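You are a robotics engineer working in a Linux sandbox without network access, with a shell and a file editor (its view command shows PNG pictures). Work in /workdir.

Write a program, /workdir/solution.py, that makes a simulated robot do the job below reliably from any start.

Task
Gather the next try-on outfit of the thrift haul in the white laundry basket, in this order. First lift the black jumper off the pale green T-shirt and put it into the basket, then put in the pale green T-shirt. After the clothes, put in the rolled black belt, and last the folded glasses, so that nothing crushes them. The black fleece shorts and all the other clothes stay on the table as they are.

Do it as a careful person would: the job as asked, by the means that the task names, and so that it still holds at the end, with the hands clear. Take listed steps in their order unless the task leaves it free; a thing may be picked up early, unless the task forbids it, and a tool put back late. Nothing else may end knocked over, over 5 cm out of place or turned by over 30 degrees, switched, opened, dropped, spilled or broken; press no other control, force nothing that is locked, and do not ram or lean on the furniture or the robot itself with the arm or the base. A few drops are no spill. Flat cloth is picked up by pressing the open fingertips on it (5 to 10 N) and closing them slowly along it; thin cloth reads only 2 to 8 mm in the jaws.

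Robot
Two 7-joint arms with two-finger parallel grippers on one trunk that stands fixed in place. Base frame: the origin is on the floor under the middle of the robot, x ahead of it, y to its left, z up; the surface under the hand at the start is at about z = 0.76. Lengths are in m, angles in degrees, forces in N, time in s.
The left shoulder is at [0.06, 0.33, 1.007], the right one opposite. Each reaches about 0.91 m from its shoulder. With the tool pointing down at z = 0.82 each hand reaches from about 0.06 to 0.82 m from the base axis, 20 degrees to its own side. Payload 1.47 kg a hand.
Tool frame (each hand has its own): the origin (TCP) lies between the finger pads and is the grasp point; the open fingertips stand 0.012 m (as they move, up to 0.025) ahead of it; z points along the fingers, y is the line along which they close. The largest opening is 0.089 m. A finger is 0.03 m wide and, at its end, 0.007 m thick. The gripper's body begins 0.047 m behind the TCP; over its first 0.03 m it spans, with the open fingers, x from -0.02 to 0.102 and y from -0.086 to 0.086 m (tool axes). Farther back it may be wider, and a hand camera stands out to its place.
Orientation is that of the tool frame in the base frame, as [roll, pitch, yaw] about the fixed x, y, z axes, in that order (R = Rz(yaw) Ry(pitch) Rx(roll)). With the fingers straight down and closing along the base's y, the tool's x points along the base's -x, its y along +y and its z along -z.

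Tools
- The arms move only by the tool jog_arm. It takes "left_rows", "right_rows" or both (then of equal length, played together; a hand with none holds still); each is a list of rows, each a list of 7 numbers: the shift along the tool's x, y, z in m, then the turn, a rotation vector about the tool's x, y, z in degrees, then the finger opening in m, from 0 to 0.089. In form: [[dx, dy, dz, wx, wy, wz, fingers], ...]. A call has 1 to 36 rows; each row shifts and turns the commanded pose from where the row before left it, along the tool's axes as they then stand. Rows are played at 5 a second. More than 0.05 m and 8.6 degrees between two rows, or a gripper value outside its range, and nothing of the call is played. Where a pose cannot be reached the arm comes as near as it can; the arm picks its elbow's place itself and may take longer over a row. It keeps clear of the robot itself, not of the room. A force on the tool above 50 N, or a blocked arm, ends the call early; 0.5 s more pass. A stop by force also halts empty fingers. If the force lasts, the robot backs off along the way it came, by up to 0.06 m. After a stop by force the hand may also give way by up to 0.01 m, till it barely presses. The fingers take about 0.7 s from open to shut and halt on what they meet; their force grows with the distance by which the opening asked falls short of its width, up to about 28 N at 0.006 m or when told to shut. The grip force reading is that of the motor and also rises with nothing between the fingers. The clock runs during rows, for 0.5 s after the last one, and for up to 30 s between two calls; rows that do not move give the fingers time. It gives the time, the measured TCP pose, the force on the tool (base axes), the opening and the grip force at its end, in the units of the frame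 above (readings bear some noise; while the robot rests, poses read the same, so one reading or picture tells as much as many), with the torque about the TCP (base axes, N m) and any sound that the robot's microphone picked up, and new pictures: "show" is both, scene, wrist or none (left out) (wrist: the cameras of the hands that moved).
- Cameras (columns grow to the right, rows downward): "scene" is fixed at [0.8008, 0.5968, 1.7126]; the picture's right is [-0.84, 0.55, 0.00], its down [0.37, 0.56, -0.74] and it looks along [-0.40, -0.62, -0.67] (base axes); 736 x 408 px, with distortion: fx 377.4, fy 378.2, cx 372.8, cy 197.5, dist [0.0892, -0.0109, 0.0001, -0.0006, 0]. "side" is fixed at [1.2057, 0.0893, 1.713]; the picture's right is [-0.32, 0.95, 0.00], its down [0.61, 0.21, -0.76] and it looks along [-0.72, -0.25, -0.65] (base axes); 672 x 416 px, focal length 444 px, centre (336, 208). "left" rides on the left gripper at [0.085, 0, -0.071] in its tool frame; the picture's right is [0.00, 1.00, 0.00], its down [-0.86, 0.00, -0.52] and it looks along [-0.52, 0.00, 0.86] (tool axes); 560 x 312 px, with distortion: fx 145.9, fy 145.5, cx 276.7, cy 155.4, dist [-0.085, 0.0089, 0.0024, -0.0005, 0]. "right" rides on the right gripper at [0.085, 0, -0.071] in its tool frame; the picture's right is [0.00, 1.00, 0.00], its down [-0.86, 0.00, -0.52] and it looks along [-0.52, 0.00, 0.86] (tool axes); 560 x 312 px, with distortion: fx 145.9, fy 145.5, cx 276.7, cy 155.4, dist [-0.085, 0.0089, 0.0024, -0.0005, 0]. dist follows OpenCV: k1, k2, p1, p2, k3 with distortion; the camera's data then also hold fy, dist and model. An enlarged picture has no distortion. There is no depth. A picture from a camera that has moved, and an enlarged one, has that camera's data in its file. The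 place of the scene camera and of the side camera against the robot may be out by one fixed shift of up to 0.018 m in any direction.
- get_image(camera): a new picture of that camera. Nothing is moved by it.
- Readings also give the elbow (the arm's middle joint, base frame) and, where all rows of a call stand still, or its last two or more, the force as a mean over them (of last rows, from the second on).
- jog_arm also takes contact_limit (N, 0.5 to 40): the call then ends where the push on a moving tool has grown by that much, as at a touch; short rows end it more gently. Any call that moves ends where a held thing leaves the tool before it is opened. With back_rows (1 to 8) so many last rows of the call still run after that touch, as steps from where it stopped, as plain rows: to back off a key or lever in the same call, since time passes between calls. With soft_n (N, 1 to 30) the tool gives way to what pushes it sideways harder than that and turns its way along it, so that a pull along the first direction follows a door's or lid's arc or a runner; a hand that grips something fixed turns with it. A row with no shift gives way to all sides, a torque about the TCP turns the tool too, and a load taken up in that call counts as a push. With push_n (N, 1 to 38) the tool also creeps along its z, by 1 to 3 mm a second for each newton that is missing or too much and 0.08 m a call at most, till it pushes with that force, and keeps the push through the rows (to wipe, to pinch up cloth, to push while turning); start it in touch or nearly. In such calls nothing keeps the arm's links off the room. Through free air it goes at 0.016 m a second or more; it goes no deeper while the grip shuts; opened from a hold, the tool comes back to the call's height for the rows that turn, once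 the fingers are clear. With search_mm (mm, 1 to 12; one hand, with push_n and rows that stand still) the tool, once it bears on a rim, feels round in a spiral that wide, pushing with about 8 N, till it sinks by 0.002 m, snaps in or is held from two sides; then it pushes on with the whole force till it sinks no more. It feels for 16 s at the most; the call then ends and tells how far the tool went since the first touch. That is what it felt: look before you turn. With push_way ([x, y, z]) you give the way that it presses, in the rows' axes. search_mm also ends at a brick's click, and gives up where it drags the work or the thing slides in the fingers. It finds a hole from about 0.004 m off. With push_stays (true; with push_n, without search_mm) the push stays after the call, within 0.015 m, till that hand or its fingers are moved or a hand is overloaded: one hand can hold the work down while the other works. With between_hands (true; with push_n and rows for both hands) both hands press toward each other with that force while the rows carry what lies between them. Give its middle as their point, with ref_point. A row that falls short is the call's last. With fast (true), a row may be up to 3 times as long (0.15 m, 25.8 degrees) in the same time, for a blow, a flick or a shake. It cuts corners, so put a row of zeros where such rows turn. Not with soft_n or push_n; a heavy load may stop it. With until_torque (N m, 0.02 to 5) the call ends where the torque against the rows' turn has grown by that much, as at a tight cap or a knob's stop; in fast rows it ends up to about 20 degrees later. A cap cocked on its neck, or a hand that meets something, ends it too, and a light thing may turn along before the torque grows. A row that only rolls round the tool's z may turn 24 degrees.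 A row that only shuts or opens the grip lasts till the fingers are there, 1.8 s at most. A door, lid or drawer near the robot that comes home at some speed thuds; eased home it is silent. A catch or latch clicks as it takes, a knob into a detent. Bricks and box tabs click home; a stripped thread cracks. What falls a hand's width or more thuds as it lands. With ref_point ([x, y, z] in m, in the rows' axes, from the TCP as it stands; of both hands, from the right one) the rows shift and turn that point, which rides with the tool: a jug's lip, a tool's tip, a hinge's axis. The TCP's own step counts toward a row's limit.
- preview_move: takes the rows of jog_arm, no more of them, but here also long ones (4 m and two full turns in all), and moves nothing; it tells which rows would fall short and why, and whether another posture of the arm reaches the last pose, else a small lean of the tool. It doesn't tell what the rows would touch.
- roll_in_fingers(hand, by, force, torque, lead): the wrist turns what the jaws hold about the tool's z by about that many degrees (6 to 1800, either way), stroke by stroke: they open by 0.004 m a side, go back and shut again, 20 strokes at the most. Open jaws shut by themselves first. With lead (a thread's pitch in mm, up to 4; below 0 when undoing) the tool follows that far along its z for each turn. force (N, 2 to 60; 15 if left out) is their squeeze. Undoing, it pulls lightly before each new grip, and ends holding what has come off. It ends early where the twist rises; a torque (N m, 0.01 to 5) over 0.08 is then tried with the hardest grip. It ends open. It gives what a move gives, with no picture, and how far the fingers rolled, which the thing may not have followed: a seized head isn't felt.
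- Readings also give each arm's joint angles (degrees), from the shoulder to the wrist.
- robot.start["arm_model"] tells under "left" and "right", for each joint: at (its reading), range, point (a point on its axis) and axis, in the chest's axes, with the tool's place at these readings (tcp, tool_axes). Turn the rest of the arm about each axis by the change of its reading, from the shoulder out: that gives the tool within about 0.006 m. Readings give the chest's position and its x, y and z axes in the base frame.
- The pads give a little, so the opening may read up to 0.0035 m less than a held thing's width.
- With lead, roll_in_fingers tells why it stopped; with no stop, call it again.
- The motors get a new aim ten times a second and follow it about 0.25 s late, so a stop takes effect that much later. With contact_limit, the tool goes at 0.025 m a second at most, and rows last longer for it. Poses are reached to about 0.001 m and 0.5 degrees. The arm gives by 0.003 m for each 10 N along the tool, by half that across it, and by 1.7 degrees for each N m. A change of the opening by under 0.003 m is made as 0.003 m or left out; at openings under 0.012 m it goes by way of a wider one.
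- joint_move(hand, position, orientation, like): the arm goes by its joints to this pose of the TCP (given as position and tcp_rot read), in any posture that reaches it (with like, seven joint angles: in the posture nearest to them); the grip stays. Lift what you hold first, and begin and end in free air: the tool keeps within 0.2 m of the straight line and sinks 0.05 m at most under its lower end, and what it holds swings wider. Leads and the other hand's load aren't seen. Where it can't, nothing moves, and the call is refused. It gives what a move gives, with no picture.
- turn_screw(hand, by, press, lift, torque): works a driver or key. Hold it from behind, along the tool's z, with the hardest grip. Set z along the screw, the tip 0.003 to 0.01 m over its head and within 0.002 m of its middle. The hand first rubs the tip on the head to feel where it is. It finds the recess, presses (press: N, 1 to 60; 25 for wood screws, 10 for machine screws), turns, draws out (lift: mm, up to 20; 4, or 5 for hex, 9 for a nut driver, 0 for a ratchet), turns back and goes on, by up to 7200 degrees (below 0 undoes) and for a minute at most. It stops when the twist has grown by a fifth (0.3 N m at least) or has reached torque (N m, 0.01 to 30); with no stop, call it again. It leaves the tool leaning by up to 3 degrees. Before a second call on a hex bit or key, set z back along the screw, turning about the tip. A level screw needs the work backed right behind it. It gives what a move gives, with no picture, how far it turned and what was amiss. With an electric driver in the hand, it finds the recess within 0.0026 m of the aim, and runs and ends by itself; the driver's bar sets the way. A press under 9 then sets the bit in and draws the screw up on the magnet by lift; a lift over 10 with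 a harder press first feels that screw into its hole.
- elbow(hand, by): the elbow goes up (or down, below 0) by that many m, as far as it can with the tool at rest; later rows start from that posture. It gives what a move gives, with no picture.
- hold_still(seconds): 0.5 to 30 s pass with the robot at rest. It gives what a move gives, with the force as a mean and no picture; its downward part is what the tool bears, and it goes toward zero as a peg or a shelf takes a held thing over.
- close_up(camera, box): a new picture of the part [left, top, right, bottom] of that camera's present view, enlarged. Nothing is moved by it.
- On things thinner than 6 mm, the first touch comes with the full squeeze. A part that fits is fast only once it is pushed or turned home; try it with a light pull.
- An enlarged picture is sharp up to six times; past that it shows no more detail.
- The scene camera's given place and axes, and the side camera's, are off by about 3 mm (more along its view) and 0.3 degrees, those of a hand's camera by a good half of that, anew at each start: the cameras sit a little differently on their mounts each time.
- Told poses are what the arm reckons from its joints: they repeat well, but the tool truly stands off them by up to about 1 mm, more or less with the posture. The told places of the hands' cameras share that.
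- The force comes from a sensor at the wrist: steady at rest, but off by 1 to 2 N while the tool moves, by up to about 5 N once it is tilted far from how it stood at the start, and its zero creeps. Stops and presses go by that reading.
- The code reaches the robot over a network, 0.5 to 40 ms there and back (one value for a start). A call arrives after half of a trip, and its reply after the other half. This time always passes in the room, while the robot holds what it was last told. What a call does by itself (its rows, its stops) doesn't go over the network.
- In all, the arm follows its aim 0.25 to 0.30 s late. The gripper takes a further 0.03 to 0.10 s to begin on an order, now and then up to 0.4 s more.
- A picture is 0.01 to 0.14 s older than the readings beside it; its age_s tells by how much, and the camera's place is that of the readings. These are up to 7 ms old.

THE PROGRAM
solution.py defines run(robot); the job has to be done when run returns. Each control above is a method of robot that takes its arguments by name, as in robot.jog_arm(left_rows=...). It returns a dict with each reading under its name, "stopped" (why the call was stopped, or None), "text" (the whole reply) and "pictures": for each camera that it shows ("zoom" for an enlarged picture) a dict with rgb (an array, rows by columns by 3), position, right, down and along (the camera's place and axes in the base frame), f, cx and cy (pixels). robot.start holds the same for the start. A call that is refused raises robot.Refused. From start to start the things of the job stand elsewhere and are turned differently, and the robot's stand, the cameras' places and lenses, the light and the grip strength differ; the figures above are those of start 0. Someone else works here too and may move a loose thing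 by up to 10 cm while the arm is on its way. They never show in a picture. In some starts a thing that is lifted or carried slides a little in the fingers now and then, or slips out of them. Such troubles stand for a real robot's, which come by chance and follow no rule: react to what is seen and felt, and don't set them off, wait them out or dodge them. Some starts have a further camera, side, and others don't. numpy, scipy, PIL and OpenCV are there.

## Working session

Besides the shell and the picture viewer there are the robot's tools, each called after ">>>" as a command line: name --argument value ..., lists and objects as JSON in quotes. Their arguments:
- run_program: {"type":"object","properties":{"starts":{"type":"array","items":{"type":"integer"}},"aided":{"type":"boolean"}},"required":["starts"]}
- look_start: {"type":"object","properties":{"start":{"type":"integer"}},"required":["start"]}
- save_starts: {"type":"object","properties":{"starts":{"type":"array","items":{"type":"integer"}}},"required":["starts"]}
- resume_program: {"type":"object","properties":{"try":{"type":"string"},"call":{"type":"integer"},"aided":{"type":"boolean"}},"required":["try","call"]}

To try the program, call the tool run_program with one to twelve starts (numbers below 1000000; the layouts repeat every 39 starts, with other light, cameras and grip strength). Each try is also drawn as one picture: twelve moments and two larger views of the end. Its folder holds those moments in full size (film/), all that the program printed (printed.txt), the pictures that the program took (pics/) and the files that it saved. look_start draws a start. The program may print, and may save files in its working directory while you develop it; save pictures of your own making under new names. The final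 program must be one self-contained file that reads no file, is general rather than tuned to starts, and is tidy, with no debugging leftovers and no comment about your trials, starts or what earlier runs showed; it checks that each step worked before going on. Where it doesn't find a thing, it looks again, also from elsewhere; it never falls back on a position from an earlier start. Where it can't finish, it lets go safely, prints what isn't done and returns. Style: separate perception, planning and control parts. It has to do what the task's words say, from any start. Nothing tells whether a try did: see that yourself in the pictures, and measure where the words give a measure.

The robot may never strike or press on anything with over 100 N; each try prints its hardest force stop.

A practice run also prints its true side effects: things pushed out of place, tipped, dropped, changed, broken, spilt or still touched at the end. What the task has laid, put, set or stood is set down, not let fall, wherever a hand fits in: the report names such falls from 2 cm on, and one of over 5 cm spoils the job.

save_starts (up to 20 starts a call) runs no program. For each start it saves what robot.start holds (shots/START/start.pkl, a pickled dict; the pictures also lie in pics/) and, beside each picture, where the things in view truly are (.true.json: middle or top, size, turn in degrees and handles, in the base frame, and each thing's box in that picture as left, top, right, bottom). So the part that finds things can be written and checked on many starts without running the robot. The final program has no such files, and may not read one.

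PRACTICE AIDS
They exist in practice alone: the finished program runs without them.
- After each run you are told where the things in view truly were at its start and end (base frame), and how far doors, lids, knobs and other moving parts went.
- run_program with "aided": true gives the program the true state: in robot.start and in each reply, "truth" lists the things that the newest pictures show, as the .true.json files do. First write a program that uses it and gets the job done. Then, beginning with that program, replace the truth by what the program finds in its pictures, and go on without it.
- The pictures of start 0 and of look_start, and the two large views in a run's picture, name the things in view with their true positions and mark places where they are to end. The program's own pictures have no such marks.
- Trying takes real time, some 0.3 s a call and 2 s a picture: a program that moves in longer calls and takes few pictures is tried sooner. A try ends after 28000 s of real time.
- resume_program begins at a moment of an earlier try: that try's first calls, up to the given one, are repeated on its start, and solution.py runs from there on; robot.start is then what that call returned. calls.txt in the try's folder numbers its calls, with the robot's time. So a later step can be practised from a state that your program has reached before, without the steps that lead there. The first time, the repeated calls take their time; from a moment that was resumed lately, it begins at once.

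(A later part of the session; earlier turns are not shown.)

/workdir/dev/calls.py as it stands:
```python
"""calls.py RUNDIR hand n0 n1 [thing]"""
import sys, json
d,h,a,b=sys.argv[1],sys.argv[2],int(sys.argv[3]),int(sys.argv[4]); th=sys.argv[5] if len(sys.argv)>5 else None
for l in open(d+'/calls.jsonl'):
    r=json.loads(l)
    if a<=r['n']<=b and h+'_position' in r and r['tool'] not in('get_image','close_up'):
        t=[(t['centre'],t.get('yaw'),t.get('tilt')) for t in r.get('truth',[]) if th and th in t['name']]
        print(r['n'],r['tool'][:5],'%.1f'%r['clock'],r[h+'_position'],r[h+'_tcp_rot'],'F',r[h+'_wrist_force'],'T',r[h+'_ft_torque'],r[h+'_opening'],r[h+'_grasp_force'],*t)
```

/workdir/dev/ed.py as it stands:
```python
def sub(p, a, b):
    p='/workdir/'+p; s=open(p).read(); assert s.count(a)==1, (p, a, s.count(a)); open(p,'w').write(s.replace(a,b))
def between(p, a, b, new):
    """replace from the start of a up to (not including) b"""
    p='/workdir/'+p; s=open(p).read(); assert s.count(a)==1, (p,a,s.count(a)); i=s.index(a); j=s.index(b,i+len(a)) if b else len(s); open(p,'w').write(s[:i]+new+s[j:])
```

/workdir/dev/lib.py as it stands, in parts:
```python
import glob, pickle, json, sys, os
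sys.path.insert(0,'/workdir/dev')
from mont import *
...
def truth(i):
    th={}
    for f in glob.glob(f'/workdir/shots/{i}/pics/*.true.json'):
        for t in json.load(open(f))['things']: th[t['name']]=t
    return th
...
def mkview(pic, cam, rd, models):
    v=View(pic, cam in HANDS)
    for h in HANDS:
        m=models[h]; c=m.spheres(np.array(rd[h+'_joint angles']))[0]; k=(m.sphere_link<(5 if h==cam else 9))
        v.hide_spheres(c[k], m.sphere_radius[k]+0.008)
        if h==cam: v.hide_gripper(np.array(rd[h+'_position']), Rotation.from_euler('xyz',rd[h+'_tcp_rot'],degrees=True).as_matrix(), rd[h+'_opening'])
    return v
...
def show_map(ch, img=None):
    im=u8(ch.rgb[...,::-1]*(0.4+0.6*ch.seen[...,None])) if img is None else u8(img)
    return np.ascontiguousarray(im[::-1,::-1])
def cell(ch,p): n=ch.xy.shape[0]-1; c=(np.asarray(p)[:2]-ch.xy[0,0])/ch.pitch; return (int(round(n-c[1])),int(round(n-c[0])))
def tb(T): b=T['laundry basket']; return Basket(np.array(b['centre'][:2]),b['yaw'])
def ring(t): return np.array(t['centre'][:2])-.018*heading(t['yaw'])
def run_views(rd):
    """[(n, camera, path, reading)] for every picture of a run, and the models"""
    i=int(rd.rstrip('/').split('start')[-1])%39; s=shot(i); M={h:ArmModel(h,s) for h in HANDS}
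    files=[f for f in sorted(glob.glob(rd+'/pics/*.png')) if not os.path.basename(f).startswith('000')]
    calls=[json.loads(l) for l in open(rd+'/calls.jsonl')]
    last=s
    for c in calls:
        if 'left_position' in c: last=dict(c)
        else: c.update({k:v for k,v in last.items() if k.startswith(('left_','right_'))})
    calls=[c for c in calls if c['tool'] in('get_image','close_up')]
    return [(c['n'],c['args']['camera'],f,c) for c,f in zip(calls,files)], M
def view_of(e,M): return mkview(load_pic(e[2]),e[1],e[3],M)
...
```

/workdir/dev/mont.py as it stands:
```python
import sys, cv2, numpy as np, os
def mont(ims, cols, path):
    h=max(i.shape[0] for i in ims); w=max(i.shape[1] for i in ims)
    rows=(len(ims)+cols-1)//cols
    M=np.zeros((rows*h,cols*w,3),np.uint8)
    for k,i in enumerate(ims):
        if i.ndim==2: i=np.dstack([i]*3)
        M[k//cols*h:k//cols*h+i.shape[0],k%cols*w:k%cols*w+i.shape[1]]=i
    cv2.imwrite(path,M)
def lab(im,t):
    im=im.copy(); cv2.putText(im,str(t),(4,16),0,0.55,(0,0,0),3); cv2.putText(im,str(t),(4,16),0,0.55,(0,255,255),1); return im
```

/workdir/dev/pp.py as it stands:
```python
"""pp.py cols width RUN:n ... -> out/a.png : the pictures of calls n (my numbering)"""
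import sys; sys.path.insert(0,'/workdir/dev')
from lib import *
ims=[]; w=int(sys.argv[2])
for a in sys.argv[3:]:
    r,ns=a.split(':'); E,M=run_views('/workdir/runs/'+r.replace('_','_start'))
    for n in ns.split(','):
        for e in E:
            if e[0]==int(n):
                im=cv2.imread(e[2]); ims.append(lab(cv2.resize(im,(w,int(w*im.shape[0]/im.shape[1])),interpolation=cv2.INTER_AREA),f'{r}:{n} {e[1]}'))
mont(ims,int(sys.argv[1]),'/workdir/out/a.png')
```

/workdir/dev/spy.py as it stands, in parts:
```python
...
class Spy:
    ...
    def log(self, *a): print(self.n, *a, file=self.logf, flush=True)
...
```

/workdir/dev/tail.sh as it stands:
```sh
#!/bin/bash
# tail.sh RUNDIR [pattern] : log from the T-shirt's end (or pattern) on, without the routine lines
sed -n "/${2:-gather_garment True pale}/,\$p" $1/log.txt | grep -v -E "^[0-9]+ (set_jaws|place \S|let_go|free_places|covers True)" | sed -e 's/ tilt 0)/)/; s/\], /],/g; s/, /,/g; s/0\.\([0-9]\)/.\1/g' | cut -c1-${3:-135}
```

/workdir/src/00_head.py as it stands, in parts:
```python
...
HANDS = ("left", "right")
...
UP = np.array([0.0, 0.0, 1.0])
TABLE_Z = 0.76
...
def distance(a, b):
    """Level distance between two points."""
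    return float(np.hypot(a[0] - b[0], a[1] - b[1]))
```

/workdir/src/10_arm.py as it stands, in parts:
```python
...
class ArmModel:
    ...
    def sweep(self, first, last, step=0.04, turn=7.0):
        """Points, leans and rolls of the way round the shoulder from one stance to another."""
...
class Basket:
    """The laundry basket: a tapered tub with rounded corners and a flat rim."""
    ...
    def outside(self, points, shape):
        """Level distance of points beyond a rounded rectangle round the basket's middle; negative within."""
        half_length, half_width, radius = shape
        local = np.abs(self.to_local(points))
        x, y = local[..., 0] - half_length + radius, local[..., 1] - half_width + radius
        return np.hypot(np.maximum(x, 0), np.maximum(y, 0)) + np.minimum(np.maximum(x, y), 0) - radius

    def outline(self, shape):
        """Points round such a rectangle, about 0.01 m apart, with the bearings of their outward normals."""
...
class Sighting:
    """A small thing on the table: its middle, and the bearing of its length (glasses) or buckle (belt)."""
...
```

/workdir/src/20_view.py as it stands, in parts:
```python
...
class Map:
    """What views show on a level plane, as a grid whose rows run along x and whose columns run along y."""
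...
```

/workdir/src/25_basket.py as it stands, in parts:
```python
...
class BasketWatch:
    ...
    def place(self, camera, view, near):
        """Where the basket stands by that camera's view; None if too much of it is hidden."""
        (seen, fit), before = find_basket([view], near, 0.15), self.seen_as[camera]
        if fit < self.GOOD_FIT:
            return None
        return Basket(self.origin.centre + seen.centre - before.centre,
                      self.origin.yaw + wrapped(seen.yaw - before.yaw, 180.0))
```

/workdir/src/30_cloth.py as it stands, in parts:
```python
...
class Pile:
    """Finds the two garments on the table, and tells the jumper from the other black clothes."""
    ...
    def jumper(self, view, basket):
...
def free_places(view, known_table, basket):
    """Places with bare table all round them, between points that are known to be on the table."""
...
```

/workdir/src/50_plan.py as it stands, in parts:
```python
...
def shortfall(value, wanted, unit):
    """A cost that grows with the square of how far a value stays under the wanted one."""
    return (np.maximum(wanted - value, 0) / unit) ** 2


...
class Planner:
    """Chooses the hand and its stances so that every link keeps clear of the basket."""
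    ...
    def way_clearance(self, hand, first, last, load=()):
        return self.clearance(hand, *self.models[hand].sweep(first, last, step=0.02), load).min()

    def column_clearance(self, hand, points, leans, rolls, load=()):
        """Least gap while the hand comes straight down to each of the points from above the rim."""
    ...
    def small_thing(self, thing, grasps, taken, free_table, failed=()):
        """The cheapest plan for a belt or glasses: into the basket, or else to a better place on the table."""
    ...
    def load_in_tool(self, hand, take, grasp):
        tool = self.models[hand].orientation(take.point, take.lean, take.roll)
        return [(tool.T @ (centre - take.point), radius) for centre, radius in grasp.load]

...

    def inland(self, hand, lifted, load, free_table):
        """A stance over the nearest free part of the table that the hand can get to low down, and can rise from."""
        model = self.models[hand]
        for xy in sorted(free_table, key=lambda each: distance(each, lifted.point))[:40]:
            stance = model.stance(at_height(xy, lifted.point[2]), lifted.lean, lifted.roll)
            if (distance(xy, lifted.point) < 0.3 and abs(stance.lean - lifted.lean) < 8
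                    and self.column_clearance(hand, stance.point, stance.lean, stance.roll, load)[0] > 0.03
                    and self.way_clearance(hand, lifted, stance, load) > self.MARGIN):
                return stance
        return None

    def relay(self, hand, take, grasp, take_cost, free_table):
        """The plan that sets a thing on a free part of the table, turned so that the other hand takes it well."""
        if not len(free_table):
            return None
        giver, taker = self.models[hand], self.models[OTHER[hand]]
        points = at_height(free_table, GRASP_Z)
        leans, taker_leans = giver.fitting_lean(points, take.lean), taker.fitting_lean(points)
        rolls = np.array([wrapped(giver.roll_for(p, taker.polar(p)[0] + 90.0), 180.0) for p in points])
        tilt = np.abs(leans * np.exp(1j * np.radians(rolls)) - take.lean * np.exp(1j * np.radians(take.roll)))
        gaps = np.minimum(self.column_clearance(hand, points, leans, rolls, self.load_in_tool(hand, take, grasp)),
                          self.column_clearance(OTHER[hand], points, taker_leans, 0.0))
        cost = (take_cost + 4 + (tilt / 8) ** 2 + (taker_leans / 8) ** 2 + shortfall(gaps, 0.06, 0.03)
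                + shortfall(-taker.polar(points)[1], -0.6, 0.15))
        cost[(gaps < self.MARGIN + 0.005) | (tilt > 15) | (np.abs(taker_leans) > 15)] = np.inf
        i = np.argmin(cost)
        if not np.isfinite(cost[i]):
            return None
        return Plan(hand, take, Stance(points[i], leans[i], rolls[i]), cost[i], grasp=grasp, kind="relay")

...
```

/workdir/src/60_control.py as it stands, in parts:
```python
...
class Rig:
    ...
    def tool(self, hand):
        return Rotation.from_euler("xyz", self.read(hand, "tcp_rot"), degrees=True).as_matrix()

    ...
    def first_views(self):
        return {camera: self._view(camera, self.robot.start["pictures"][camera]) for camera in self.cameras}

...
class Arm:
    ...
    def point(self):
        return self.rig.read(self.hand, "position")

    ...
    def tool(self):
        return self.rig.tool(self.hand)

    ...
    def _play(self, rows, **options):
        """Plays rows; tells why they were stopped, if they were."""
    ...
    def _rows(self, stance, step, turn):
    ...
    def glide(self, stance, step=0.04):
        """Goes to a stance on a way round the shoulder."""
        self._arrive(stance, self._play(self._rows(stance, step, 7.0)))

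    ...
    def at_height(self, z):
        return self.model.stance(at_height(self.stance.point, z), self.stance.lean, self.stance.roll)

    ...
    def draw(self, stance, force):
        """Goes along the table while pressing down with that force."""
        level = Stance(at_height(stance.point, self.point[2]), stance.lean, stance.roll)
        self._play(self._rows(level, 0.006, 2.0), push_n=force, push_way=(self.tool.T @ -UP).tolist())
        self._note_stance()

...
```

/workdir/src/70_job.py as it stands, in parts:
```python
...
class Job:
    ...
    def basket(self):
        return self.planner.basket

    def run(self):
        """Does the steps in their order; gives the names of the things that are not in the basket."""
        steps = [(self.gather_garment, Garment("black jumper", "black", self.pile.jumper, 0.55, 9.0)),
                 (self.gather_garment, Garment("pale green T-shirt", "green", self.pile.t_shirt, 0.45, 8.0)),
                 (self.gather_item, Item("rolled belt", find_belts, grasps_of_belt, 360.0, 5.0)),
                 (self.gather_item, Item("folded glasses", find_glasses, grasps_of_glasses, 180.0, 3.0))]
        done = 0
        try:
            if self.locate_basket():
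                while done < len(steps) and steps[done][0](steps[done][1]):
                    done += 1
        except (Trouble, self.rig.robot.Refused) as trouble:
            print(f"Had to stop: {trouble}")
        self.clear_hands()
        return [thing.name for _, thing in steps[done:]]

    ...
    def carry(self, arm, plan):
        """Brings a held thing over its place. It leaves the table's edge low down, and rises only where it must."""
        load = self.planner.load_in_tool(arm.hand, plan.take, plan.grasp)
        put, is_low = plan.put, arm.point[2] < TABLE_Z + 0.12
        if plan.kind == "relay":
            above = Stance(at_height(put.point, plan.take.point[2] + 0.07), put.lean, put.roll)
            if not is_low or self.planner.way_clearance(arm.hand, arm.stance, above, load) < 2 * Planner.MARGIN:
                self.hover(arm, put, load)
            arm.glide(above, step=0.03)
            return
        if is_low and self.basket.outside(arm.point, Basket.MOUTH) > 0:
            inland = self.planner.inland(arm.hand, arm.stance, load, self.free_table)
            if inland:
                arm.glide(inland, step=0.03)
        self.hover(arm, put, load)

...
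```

```bash
cd /workdir; for s in 32 15 19 20 23 6 4 14; do echo == $s; dev/tail.sh runs/016_start$s locate | grep -E "!!|small_thing|NOTE|STOPPED|REFUSED| garment" | grep -v "held thing left"; done
```

```text
== 32
7 garment Plan(right basket ([.576,.1,.8] l0 r49)->([.378,-.398,.857] l0 r0) c.2) 
38 garment Plan(left basket ([.576,.132,.775] l0 r82)->([.382,-.353,.857] l11 r0) c.2) 
66 small_thing Plan(left basket ([.245,.03,.781] l0 r-36)->([.31,-.316,.788] l0 r45) c2.7) 
81 !! set_down Slipped the left hand is empty
88 small_thing Plan(left relay ([.308,.017,.781] l0 r142)->([.44,.12,.789] l0 r79) c4.5) 
94 !! home_in Moved the rolled belt lies otherwise than planned
101 small_thing Plan(left drag ([.306,-.042,.821] l20 r135)->([.405,.057,.821] l20 r135) c9.1) 
120 small_thing Plan(left drag ([.314,-.038,.821] l20 r135)->([.411,.063,.821] l20 r135) c9.0) 
139 small_thing Plan(left basket ([.407,.032,.781] l0 r-43)->([.31,-.316,.788] l0 r45) c2.7) 
172 small_thing Plan(left relay ([.388,.309,.789] l0 r7)->([.4,.12,.789] l0 r85) c4.0) 
194 small_thing Plan(right basket ([.407,.12,.789] l0 r-0)->([.396,-.52,.796] l0 r-90) c.2) 
210 !! set_down Slipped the right hand is empty
217 small_thing Plan(left drag ([.574,-.059,.823] l10 r90)->([.577,.081,.823] l10 r90) c8.2) 
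239 small_thing Plan(right basket ([.588,.052,.789] l0 r-73)->([.395,-.535,.796] l0 r-73) c.6) 
== 15
7 garment Plan(left basket ([.592,.212,.8] l0 r0)->([.44,-.298,.857] l6 r0) c.1) 
38 garment Plan(left basket ([.576,.244,.775] l0 r73)->([.44,-.298,.857] l6 r0) c.1) 
66 small_thing Plan(left basket ([.248,.09,.781] l0 r-42)->([.332,-.316,.788] l0 r0) c1.4) 
81 !! set_down Slipped the left hand is empty
88 small_thing Plan(left basket ([.347,.106,.781] l0 r-50)->([.332,-.316,.788] l0 r0) c1.5) 
102 !! pick_up Slipped the left hand is empty
109 small_thing Plan(left basket ([.348,.108,.781] l0 r-52)->([.332,-.316,.788] l0 r-52) c1.4) 
125 !! set_down Slipped the left hand is empty
132 small_thing Plan(left basket ([.507,.066,.781] l0 r7)->([.332,-.316,.788] l0 r7) c1.4) 
146 !! pick_up Slipped the left hand is empty
154 small_thing Plan(left basket ([.501,.069,.781] l0 r1)->([.332,-.316,.788] l0 r1) c1.4) 
168 !! pick_up Slipped the left hand is empty
176 small_thing Plan(left basket ([.495,.063,.781] l0 r-6)->([.332,-.316,.788] l0 r-6) c1.4) 
209 small_thing Plan(left relay ([.512,.42,.789] l0 r-27)->([.4,.12,.789] l0 r85) c4.0) 
231 small_thing Plan(right basket ([.402,.122,.789] l0 r-1)->([.602,-.331,.796] l0 r-45) c.2) 
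== 19
7 garment Plan(left basket ([.592,.212,.8] l0 r-0)->([.435,-.316,.857] l9 r0) c.6) 
38 garment Plan(left basket ([.576,.244,.775] l0 r75)->([.435,-.316,.857] l9 r0) c.4) 
66 small_thing Plan(right basket ([.271,.027,.781] l0 r88)->([.488,-.504,.788] l0 r135) c1.2) 
81 !! pick_up Slipped the right hand is empty
89 small_thing Plan(right basket ([.277,.026,.781] l0 r-87)->([.488,-.504,.788] l0 r-87) c1.5) 
125 small_thing Plan(right basket ([.254,.386,.789] l7 r29)->([.47,-.34,.796] l7 r29) c1.1) 
141 !! set_down Slipped the right hand is empty
== 20
7 garment Plan(left basket ([.576,.212,.8] l0 r-0)->([.434,-.282,.857] l2 r0) c.1) 
38 garment Plan(left basket ([.576,.228,.775] l0 r74)->([.434,-.282,.857] l2 r0) c.0) 
66 small_thing Plan(left basket ([.247,.108,.781] l0 r82)->([.324,-.314,.788] l0 r135) c.6) 
74 !! pick_up Trouble a finger came down on the thing
81 small_thing Plan(left basket ([.244,.105,.781] l0 r-97)->([.326,-.299,.788] l0 r-90) c1.0) 
116 small_thing Plan(right basket ([.318,.276,.789] l0 r1)->([.557,-.266,.796] l0 r45) c.1) 
129 !! pick_up Slipped the right hand is empty
137 small_thing Plan(right basket ([.309,.279,.789] l0 r2)->([.557,-.266,.796] l0 r45) c.1) 
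150 !! pick_up Slipped the right hand is empty
158 small_thing Plan(right basket ([.287,.285,.789] l0 r-2)->([.557,-.266,.796] l0 r45) c.1) 
== 23
7 garment Plan(right basket ([.576,.148,.8] l0 r54)->([.394,-.411,.857] l0 r0) c.5) 
38 garment Plan(right basket ([.56,.18,.775] l8 r-18)->([.394,-.411,.857] l0 r0) c.3) 
68 small_thing Plan(right basket ([.281,.056,.781] l0 r48)->([.376,-.56,.788] l0 r-90) c.4) 
77 !! home_in Moved the rolled belt lies otherwise than planned
85 small_thing Plan(left relay ([.325,.015,.781] l0 r40)->([.42,.12,.789] l0 r82) c4.0) 
111 small_thing Plan(right basket ([.425,.123,.781] l0 r-1)->([.376,-.56,.788] l0 r-90) c.1) 
146 small_thing Plan(right basket ([.291,.225,.789] l0 r-14)->([.423,-.294,.796] l0 r-14) c.1) 
148 REFUSED joint_move it found no way there; nothing moved
== 6
7 garment Plan(right basket ([.592,.1,.8] l0 r51)->([.394,-.392,.857] l0 r0) c.0) 
38 garment Plan(right basket ([.576,.132,.775] l0 r-20)->([.394,-.392,.857] l0 r0) c.0) 
68 small_thing Plan(left relay ([.301,.026,.781] l0 r14)->([.42,.12,.789] l0 r82) c4.9) 
94 small_thing Plan(right basket ([.421,.122,.781] l0 r1)->([.375,-.51,.788] l0 r1) c.0) 
129 small_thing Plan(left basket ([.399,.35,.789] l0 r-88)->([.361,-.311,.796] l0 r-45) c1.5) 
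== 4
7 garment Plan(left basket ([.592,.26,.8] l0 r3)->([.389,-.335,.857] l8 r0) c.9) 
37 garment Plan(left basket ([.576,.276,.775] l0 r68)->([.389,-.335,.857] l8 r0) c.5) 
65 small_thing Plan(right basket ([.25,.066,.781] l0 r-34)->([.404,-.56,.788] l0 r0) c.2) 
99 small_thing Plan(left relay ([.361,.505,.789] l0 r-73)->([.36,.08,.789] l0 r-86) c4.1) 
121 small_thing Plan(right basket ([.355,.079,.789] l0 r1)->([.393,-.395,.796] l0 r1) c.0) 
== 14
7 garment Plan(right basket ([.56,.164,.8] l0 r58)->([.515,-.312,.857] l0 r0) c1.0) 
38 garment Plan(left basket ([.56,.228,.775] l0 r73)->([.439,-.309,.857] l8 r0) c.6) 
66 small_thing Plan(right basket ([.268,.09,.781] l0 r-48)->([.644,-.261,.788] l0 r-135) c.2) 
101 small_thing Plan(left relay ([.313,.45,.789] l0 r66)->([.34,.06,.789] l0 r-82) c4.1) 
123 small_thing Plan(right basket ([.339,.057,.789] l0 r0)->([.485,-.317,.796] l0 r0) c.0) 
```

```bash
cd /workdir; python3 dev/calls.py runs/016_start18 right 80 87 belt | cut -c1-200; echo;  python3 dev/calls.py runs/016_start32 right 205 211 glasses | cut -c1-200; echo; python3 dev/calls.py runs/016_start19 right 136 142 glasses | cut -c1-200; echo; python3 dev/calls.py runs/016_start15 left 77 81 belt | cut -c1-200;  python3 dev/calls.py runs/016_start15 left 121 125 belt | cut -c1-200; echo; python3 dev/calls.py runs/016_start32 left 77 81 belt | cut -c1-200; echo;  python3 dev/calls.py runs/016_start20 right 127 129 glasses | cut -c1-200;  python3 dev/calls.py runs/016_start20 right 148 150 glasses | cut -c1-200; python3 dev/pp.py 3 560 016_18:91,96,101,177,226
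```

```text
80 jog_a 134.2 [0.3019, 0.0946, 0.7816] [179.9, 0.2, 94.4] F [0.2, 0.0, -0.1] T [-0.01, 0.01, 0.0] 0.0857 27.8 ([0.301, 0.113, 0.779], 94.0, 1)
81 jog_a 135.8 [0.3016, 0.0937, 0.8509] [180.0, 0.2, 94.4] F [0.3, -0.1, -2.1] T [0.02, 0.04, 0.0] 0.0857 27.7 ([0.3, 0.112, 0.848], 94.0, 1)
82 jog_a 137.4 [0.4207, 0.0396, 0.8511] [-179.9, -0.2, 79.7] F [0.2, 0.3, -2.0] T [-0.04, -0.01, 0.01] 0.0857 27.7 ([0.424, 0.058, 0.848], 80.0, 1)
83 jog_a 139.6 [0.4196, 0.0392, 1.1396] [-180.0, -0.2, 79.7] F [0.3, -0.3, -2.2] T [0.03, 0.04, 0.0] 0.0857 27.8 ([0.423, 0.057, 1.137], 80.0, 1)
84 joint 140.9 [0.5062, -0.0778, 1.1413] [-179.8, 0.0, 76.8] F [2.7, -4.8, -0.6] T [0.46, 0.3, 0.0] 0.0751 0.0 ([0.239, 0.02, 0.816], -154.0, 88)
85 hold_ 142.2 [0.5001, -0.0664, 1.1406] [-179.7, -0.1, 77.6] F [-0.2, -0.1, -0.1] T [0.02, -0.03, 0.0] 0.0 20.3 ([0.098, 0.431, 0.021], 125.0, 4)
86 jog_a 144.0 [0.5001, -0.0664, 1.1406] [-179.7, -0.1, 77.6] F [-0.2, -0.2, -0.1] T [0.03, -0.02, 0.0] 0.0888 0.0 ([0.101, 0.432, 0.019], 126.0, 1)
87 joint 145.8 [0.1274, -0.6665, 1.3608] [-172.2, -21.5, -28.3] F [0.1, 0.5, -0.7] T [-0.07, -0.03, -0.03] 0.0888 0.1 ([0.101, 0.432, 0.019], 126.0, 1)

205 jog_a 315.4 [0.4011, 0.1165, 0.7904] [-180.0, -0.3, 51.8] F [-0.6, 0.0, 3.4] T [0.02, 0.06, 0.02] 0.0452 21.4 ([0.402, 0.12, 0.782], -128.0, 6)
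206 jog_a 317.0 [0.4, 0.1146, 0.8577] [179.7, 0.0, 51.8] F [-0.2, 0.2, -0.2] T [-0.03, -0.04, 0.02] 0.04 23.1 ([0.401, 0.119, 0.83], -128.0, 20)
207 jog_a 318.0 [0.4207, 0.0997, 0.8604] [-179.9, 0.2, 49.0] F [-0.1, 0.0, 0.0] T [0.0, -0.05, 0.0] 0.04 22.6 ([0.421, 0.104, 0.833], -131.0, 20)
208 jog_a 320.1 [0.4197, 0.0997, 1.1406] [-180.0, 0.1, 49.0] F [-0.3, -0.1, 0.1] T [0.02, -0.05, 0.0] 0.04 22.8 ([0.42, 0.104, 1.109], -131.0, 18)
209 joint 321.7 [0.5243, -0.1171, 1.155] [179.3, -0.2, 51.7] F [2.6, -6.9, 3.4] T [0.63, 0.2, -0.03] 0.0 20.4 ([0.594, -0.073, 0.792], 100.0, 132)
210 hold_ 323.0 [0.5195, -0.1037, 1.1523] [179.9, 0.0, 52.6] F [0.0, -0.1, 0.0] T [0.02, -0.01, 0.0] 0.0 20.2 ([0.587, -0.081, 0.777], 99.0, 109)
211 jog_a 324.8 [0.5195, -0.1037, 1.1523] [179.9, 0.0, 52.6] F [0.0, -0.2, 0.1] T [0.02, -0.01, 0.0] 0.0888 0.1 ([0.587, -0.081, 0.777], 99.0, 109)

136 jog_a 216.1 [0.2499, 0.389, 0.7928] [-176.4, -5.9, 44.5] F [0.2, -0.8, 4.0] T [-0.11, -0.03, -0.03] 0.0455 22.3 ([0.251, 0.389, 0.783], 44.0, 8)
137 jog_a 217.7 [0.2491, 0.389, 0.8586] [-175.9, -7.2, 44.9] F [0.3, 0.2, 0.3] T [-0.04, 0.07, 0.02] 0.0403 25.0 ([0.251, 0.389, 0.844], 45.0, 21)
138 jog_a 219.1 [0.3191, 0.3193, 0.8627] [-175.3, -7.1, 37.5] F [0.2, 0.6, 0.0] T [-0.1, 0.07, 0.01] 0.0403 24.5 ([0.321, 0.32, 0.848], 38.0, 21)
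139 jog_a 221.1 [0.318, 0.3202, 1.1405] [-169.6, -18.1, 36.2] F [0.4, -0.1, 0.3] T [0.0, 0.1, 0.05] 0.04 24.0 ([0.32, 0.325, 1.113], 37.0, 31)
140 joint 223.1 [0.5169, -0.2564, 1.1597] [-174.4, -8.1, -20.4] F [0.8, -3.3, 0.7] T [0.31, 0.14, 0.07] 0.0 18.6 ([0.572, -0.377, 0.84], -82.0, 61)
141 hold_ 224.4 [0.5178, -0.2468, 1.1576] [-174.6, -7.8, -19.5] F [0.5, -0.1, 0.3] T [0.0, 0.11, 0.02] 0.0 18.9 ([0.579, -0.39, 0.826], -85.0, 62)
142 jog_a 225.9 [0.5178, -0.2468, 1.1576] [-174.6, -7.8, -19.5] F [0.4, -0.1, -0.1] T [0.01, 0.08, 0.02] 0.0887 0.0 ([0.579, -0.39, 0.826], -85.0, 62)

77 jog_a 130.2 [0.2459, 0.0895, 0.7808] [-179.8, -0.4, -95.6] F [-0.2, 0.0, -0.1] T [0.0, -0.03, 0.0] 0.0888 0.0 ([0.247, 0.111, 0.779], 87.0, 1)
78 jog_a 131.3 [0.246, 0.0895, 0.7809] [-179.9, -0.4, -95.6] F [-0.1, -0.1, 0.0] T [0.0, -0.01, 0.0] 0.0864 23.8 ([0.247, 0.111, 0.779], 86.0, 1)
79 jog_a 132.9 [0.2454, 0.089, 0.8512] [-180.0, 0.2, -95.1] F [-0.5, 0.0, -1.9] T [-0.02, -0.07, 0.0] 0.0855 22.4 ([0.248, 0.111, 0.845], 85.0, 2)
80 jog_a 134.8 [0.3801, 0.0795, 0.8511] [179.8, 0.1, -81.2] F [-0.1, -0.2, -0.1] T [0.02, -0.02, 0.0] 0.0144 2.8 ([0.346, 0.128, 0.779], 93.0, 1)
81 hold_ 136.1 [0.38, 0.0795, 0.851] [179.8, 0.1, -81.3] F [-0.2, -0.1, -0.1] T [0.01, -0.04, -0.01] 0.0 19.3 ([0.346, 0.128, 0.779], 93.0, 1)
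121 jog_a 184.6 [0.3475, 0.1079, 0.781] [179.9, 0.1, -87.6] F [-0.2, -0.1, -0.2] T [0.0, -0.01, 0.01] 0.0855 23.8 ([0.347, 0.129, 0.779], 92.0, 1)
122 jog_a 186.2 [0.3471, 0.1082, 0.8516] [-179.9, -0.1, -87.6] F [-0.2, 0.1, -2.2] T [-0.03, -0.03, -0.01] 0.0855 23.4 ([0.346, 0.13, 0.849], 92.0, 1)
123 jog_a 187.8 [0.4605, 0.0398, 0.8497] [-180.0, -0.2, -85.7] F [-0.4, 0.2, -1.8] T [-0.06, -0.05, -0.01] 0.0855 23.6 ([0.459, 0.062, 0.845], 94.0, 2)
124 jog_a 190.0 [0.4598, 0.0396, 1.1399] [-179.8, 0.3, -85.7] F [0.0, -0.3, -0.5] T [0.0, -0.02, -0.01] 0.0369 3.3 ([0.505, 0.08, 0.797], 149.0, 27)
125 hold_ 191.3 [0.4599, 0.0396, 1.1399] [-179.8, 0.3, -85.7] F [-0.2, 0.0, 0.2] T [-0.01, -0.04, -0.01] 0.0 19.9 ([0.488, 0.075, 0.779], 157.0, 1)

77 jog_a 140.0 [0.2412, 0.0188, 0.7807] [-179.9, 0.3, -96.3] F [0.4, 0.4, -0.1] T [-0.02, -0.02, 0.02] 0.0888 0.0 ([0.24, -0.008, 0.779], -96.0, 1)
78 jog_a 141.8 [0.2411, 0.0193, 0.781] [-179.8, 0.2, -96.3] F [-0.2, 0.1, -0.1] T [-0.03, -0.03, 0.01] 0.0856 25.1 ([0.238, -0.007, 0.779], -96.0, 1)
79 jog_a 143.3 [0.2405, 0.0194, 0.8508] [179.8, -0.3, -96.4] F [0.0, 0.2, -1.9] T [-0.01, 0.0, 0.0] 0.0856 25.4 ([0.238, -0.007, 0.849], -96.0, 1)
80 jog_a 144.9 [0.38, 0.0393, 0.852] [179.9, 0.1, -78.8] F [-0.1, -0.1, 0.1] T [0.01, -0.02, 0.0] 0.0176 1.4 ([0.303, -0.005, 0.779], -88.0, 1)
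81 hold_ 146.2 [0.3797, 0.0398, 0.8516] [-180.0, 0.2, -78.7] F [-0.1, -0.1, 0.0] T [0.01, -0.01, 0.0] 0.0 20.1 ([0.303, -0.005, 0.779], -88.0, 1)

127 jog_a 194.9 [0.3102, 0.2769, 0.7911] [-180.0, 0.0, 67.1] F [-0.4, -0.9, 3.3] T [-0.08, -0.05, -0.02] 0.0451 25.3 ([0.314, 0.281, 0.782], 67.0, 6)
128 jog_a 196.5 [0.3088, 0.2743, 0.8585] [-179.9, 0.0, 67.1] F [-0.4, 0.0, -0.2] T [0.01, -0.05, -0.01] 0.0 21.3 ([0.302, 0.282, 0.781], 67.0, 0)
129 hold_ 197.8 [0.3089, 0.2745, 0.8586] [-180.0, 0.0, 67.1] F [-0.2, 0.0, 0.1] T [0.02, -0.02, -0.01] 0.0 20.8 ([0.302, 0.282, 0.781], 67.0, 0)
148 jog_a 223.7 [0.3017, 0.2787, 0.7913] [179.9, 0.0, 67.5] F [1.0, -0.2, 3.1] T [-0.07, -0.02, 0.0] 0.0451 24.9 ([0.304, 0.282, 0.782], 68.0, 5)
149 jog_a 225.5 [0.3012, 0.2785, 0.8597] [-180.0, -0.3, 67.5] F [-0.3, -0.2, 0.1] T [0.03, -0.04, -0.01] 0.0032 3.6 ([0.279, 0.288, 0.781], 73.0, 0)
150 hold_ 226.8 [0.3012, 0.2784, 0.8595] [-180.0, -0.2, 67.5] F [-0.4, 0.0, 0.1] T [0.0, -0.06, 0.0] 0.0 21.6 ([0.279, 0.288, 0.781], 73.0, 0)
```

View /workdir/out/a.png

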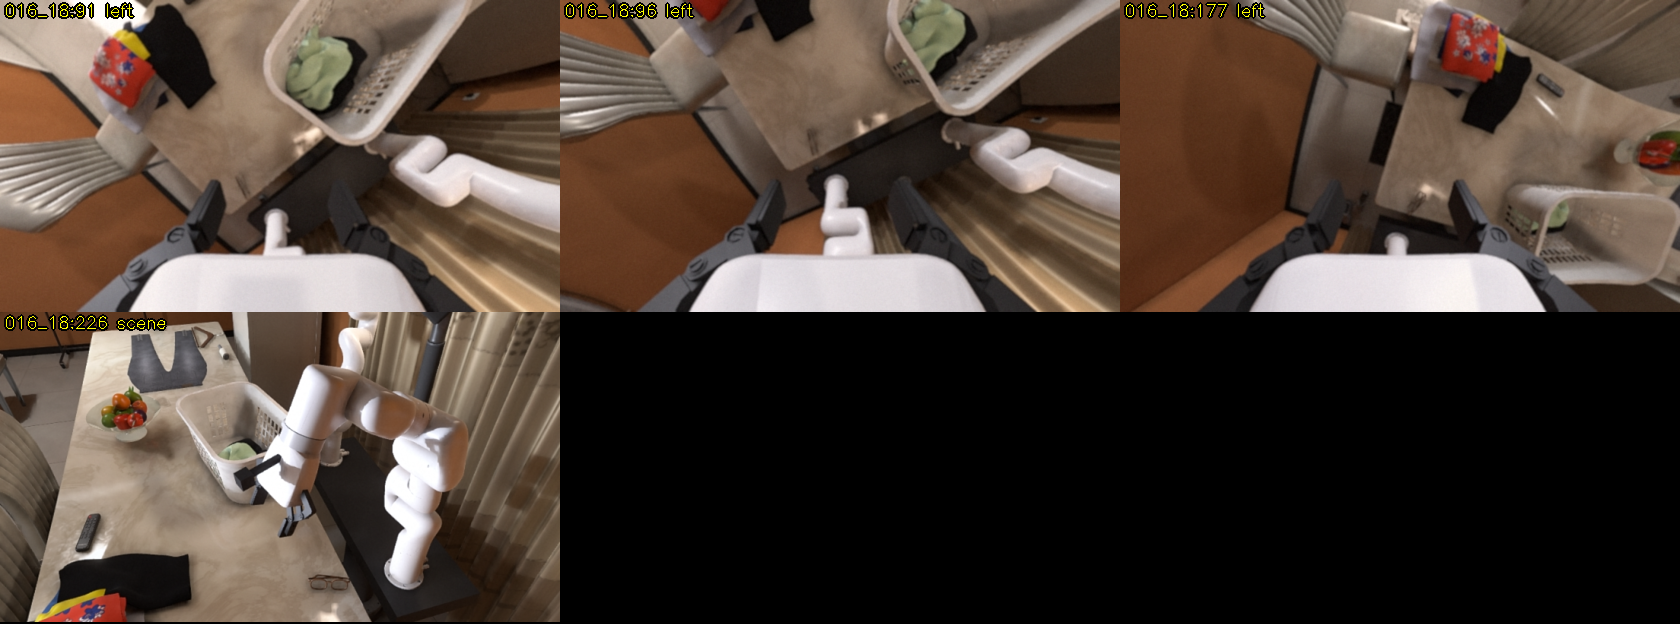

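```bash
cd /workdir; cat > dev/hold.py <<'EOF'
"""hold.py RUNDIRS : how glasses sit in the jaws through each carry (dz mm / tilt / width)"""
import sys,re; sys.path.insert(0,'/workdir/dev')
from lib import *
for rd in sys.argv[1:]:
    out=[]; cur=None
    for l in open(rd+'/calls.jsonl'):
        d=json.loads(l); t=[t for t in d.get('truth',[]) if t['name']=='folded glasses']
        if not t or d['tool'] in('get_image','close_up'): continue
        t=t[0]; H=[h for h in HANDS if .012<d[h+'_opening']<.06 and d[h+'_grasp_force']>10 and distance(d[h+'_position'],t['centre'])<.04]
        if H:
            h=H[0]
            if cur is None: cur=[]; out.append(cur)
            cur.append('%.0f/%.0f/%.0f'%(1000*(t['centre'][2]-d[h+'_position'][2]),t['tilt'],1000*d[h+'_opening']))
        else: cur=None
    for c in out: print(rd[5:].replace('start',''),*(c[:3]+['..']+c[-4:-2] if len(c)>5 else c))
EOF
python3 dev/hold.py runs/016_*; python3 dev/calls.py runs/016_start32 left 106 132 belt | cut -c1-200 | grep -v joint
```

```text
016_11 -10/3/46 -14/13/42 -14/13/42 .. -13/27/42 -13/21/42
016_12 -9/1/46 -12/8/42 -12/8/42 .. -12/19/42 -12/14/42
016_14 -8/5/46 -11/10/43 -13/19/40 -12/19/40 -12/19/40
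016_14 -8/3/46 -11/9/43 -14/13/42 .. -12/20/40 -12/20/40
016_15 -8/5/45 -10/10/43 -10/10/43 -10/10/43 -10/10/43
016_15 -9/3/46 -11/8/44 -11/8/44 .. -13/18/40 -13/18/40
016_19 -10/8/46 -15/21/40 -15/21/40 -28/31/40
016_20 -9/6/45
016_20 -9/5/45
016_20 -4/19/40 -4/19/40 -5/20/40 .. -6/19/40 -7/19/40
016_21 -8/6/45 -9/11/43 -9/10/43 .. -12/16/40 -12/17/40
016_23 -9/2/46 -14/13/42 -14/13/42 .. -15/13/42 -14/13/42
016_32 -9/3/46 -14/15/41 -14/15/41 -14/17/40 -14/17/40
016_32 -8/6/45 -28/20/40 -27/20/40 -32/18/40
016_32 -14/109/25 -14/109/25 -14/109/25 .. -20/109/25 -24/108/25
016_4 -3/20/40 -11/19/40 -11/18/40 -11/18/40
016_4 -3/19/40 -3/19/40 -3/19/40 .. -13/19/40 -13/19/40
016_6 -8/2/46 -11/7/44 -10/7/44 .. -10/9/44 -10/5/44
106 jog_a 175.6 [0.3002, -0.0384, 0.8344] [165.2, 13.9, 76.5] F [-0.4, 0.8, 0.1] T [-0.1, -0.04, -0.01] 0.0888 0.1 ([0.293, -0.083, 0.779], -88.0, 1)
108 jog_a 176.6 [0.3012, -0.0351, 0.8347] [165.7, 14.1, 76.6] F [-0.3, 0.6, 0.2] T [-0.08, -0.04, 0.0] 0.0888 0.0 ([0.293, -0.083, 0.779], -88.0, 1)
110 jog_a 178.1 [0.3013, -0.0352, 0.8349] [165.6, 14.1, 76.6] F [-0.3, 0.6, 0.2] T [-0.08, -0.04, -0.01] 0.0204 0.0 ([0.293, -0.083, 0.779], -88.0, 1)
111 jog_a 179.3 [0.3013, -0.034, 0.8271] [165.7, 14.0, 76.6] F [-0.3, 0.5, 0.4] T [-0.05, -0.03, 0.0] 0.0204 0.0 ([0.293, -0.083, 0.779], -88.0, 1)
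112 jog_a 184.7 [0.4039, 0.0552, 0.7911] [165.8, 14.3, 94.8] F [-2.5, -1.5, 6.1] T [-0.06, 0.12, 0.03] 0.0208 0.9 ([0.299, -0.079, 0.779], -91.0, 1)
113 jog_a 186.1 [0.404, 0.0568, 0.8384] [165.3, 13.7, 94.8] F [-0.4, 0.6, 0.1] T [-0.08, -0.05, -0.01] 0.0204 0.1 ([0.299, -0.079, 0.779], -91.0, 1)
114 jog_a 187.9 [0.4041, 0.0568, 0.8383] [165.3, 13.7, 94.8] F [-0.3, 0.6, 0.1] T [-0.08, -0.04, 0.0] 0.0884 0.1 ([0.299, -0.079, 0.779], -91.0, 1)
115 jog_a 190.1 [0.4038, 0.0564, 1.1401] [165.8, 14.2, 94.9] F [-0.1, 0.5, 0.1] T [-0.06, -0.02, -0.02] 0.0884 0.1 ([0.299, -0.079, 0.779], -91.0, 1)
122 jog_a 200.6 [0.3147, -0.0378, 0.9301] [165.7, 14.1, 77.8] F [0.0, 0.5, -0.2] T [-0.08, -0.01, 0.0] 0.0884 0.0 ([0.299, -0.079, 0.779], -91.0, 1)
125 jog_a 202.1 [0.3071, -0.0357, 0.8357] [165.4, 13.9, 77.3] F [-0.3, 0.3, 0.0] T [-0.05, -0.06, 0.01] 0.0884 0.1 ([0.299, -0.079, 0.779], -91.0, 1)
127 jog_a 203.0 [0.3071, -0.0309, 0.8345] [165.8, 14.0, 77.9] F [-0.3, 0.6, 0.2] T [-0.08, -0.03, -0.01] 0.0884 0.2 ([0.299, -0.079, 0.779], -91.0, 1)
129 jog_a 204.3 [0.3075, -0.0304, 0.8347] [165.8, 14.0, 77.9] F [-0.5, 0.4, 0.1] T [-0.06, -0.08, 0.01] 0.02 0.0 ([0.299, -0.079, 0.779], -91.0, 1)
130 jog_a 205.6 [0.3073, -0.0315, 0.8271] [165.4, 13.9, 77.3] F [-0.7, 1.1, 2.0] T [-0.01, 0.0, 0.0] 0.02 0.1 ([0.299, -0.079, 0.779], -91.0, 1)
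131 jog_a 211.0 [0.4114, 0.0628, 0.8267] [165.5, 14.0, 96.1] F [-1.1, 0.8, 5.6] T [0.0, 0.03, -0.02] 0.02 0.1 ([0.406, 0.01, 0.779], -82.0, 1)
132 jog_a 212.3 [0.4107, 0.0638, 0.8738] [165.7, 14.2, 96.2] F [-0.2, 0.7, 0.1] T [-0.1, -0.03, -0.01] 0.02 0.2 ([0.406, 0.01, 0.779], -82.0, 1)
```

```bash
cd /workdir; python3 - <<'EOF'
import sys; sys.path.insert(0,'dev')
from ed import *
between('src/50_plan.py','    def inland(self','    def relay(self','''    def lifting_place(self, hand, lifted, put, load, free_table):
        """A stance over free table beside the basket, which the hand can get to low down and can rise from."""
        model = self.models[hand]
        costs = (np.linalg.norm(free_table - put.point[:2], axis=1)
                 + shortfall(self.basket.outside(free_table, Basket.RIM), 0.15, 0.1))
        for xy in free_table[np.argsort(costs)[:240:3]]:
            stance = model.stance(at_height(xy, lifted.point[2]), lifted.lean, lifted.roll)
            if (abs(stance.lean - lifted.lean) < 8
                    and self.column_clearance(hand, stance.point, stance.lean, stance.roll, load)[0] > 0.03
                    and self.way_clearance(hand, lifted, stance, load) > self.MARGIN):
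                return stance
        return None

''')
sub('src/70_job.py','''        """Brings a held thing over its place. It leaves the table's edge low down, and rises only where it must."""''','''        """Brings a held thing over its place: low over the table as far as that goes, and high only over the rim."""''')
sub('src/70_job.py','''            inland = self.planner.inland(arm.hand, arm.stance, load, self.free_table)
            if inland:
                arm.glide(inland, step=0.03)
''','''            beside = self.planner.lifting_place(arm.hand, arm.stance, put, load, self.free_table)
            if beside:
                arm.glide(beside, step=0.02)
''')
sub('src/70_job.py','''            arm.glide(above, step=0.03)''','''            arm.glide(above, step=0.02)''')
sub('src/60_control.py','''        self._play(self._rows(level, 0.006, 2.0), push_n=force, push_way=(self.tool.T @ -UP).tolist())''','''        rows = [[0.0] * 6 + [self.opening]] * 5 + self._rows(level, 0.006, 2.0)
        self._play(rows, push_n=force, push_way=(self.tool.T @ -UP).tolist())''')
EOF
cat > dev/free_test.py <<'EOF'
"""draws free_table, takes, lifting places for logged runs"""
import sys,re,time; sys.path.insert(0,'/workdir/dev')
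from cases import *
ims=[]
for rd in sys.argv[1:]:
    i=int(rd.split('start')[-1])%39; E,M=run_views(rd); T=truth(i); B=tb(T); P=Planner(M,B); byn={e[0]:e for e in E}
    pile=Pile(); pile.jumper(first_views(rd,M)['left'],B)
    if pile.outline is None: continue
    n=[int(l.split()[0]) for l in open(rd+'/log.txt') if ' find_belts' in l][0]
    v=view_of(byn[n-2],M); ch=Map([v],(.55,0),.6,TABLE_Z,.004); im=show_map(ch); taken=[]
    for name,G,col in (('rolled belt',grasps_of_belt,(0,0,255)),('folded glasses',grasps_of_glasses,(255,0,0))):
        t=T[name]; xy=ring(t) if 'belt' in name else np.array(t['centre'][:2]); th=Sighting(xy,t['yaw'])
        free=free_places(v,np.vstack([pile.outline,xy]),B)
        if not taken:
            for q in free: cv2.circle(im,cell(ch,q),1,(0,160,0),-1)
        p=P.small_thing(th,G(th),taken,free)
        if not p: continue
        m=M[p.hand]; lifted=m.stance(p.take.point+.07*UP,p.take.lean,p.take.roll); way=[lifted]
        if p.kind=='basket':
            taken.append(p.put.point[:2]); t0=time.time(); s=P.lifting_place(p.hand,lifted,p.put,P.load_in_tool(p.hand,p.take,p.grasp),free)
            if s: way.append(s); cv2.circle(im,cell(ch,s.point),4,col,2)
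            else: print(rd,name,'no lifting place',time.time()-t0)
        way.append(p.put)
        for a,b in zip(way,way[1:]): cv2.polylines(im,[np.array([cell(ch,q) for q in [a.point,*m.sweep(a,b)[0]]])],False,col,1)
    cv2.polylines(im,[np.array([cell(ch,q) for q in B.outline(Basket.RIM)[0]])],True,(0,255,255),1)
    ims.append(lab(im[20:260],rd[5:]))
mont(ims,6,'/workdir/out/a.png')
EOF
python3 dev/free_test.py runs/016_* runs/012_start{10,24,25,26,27,28,35,37,38} runs/011_start{0,2,16}
```

```text
(no output)
```

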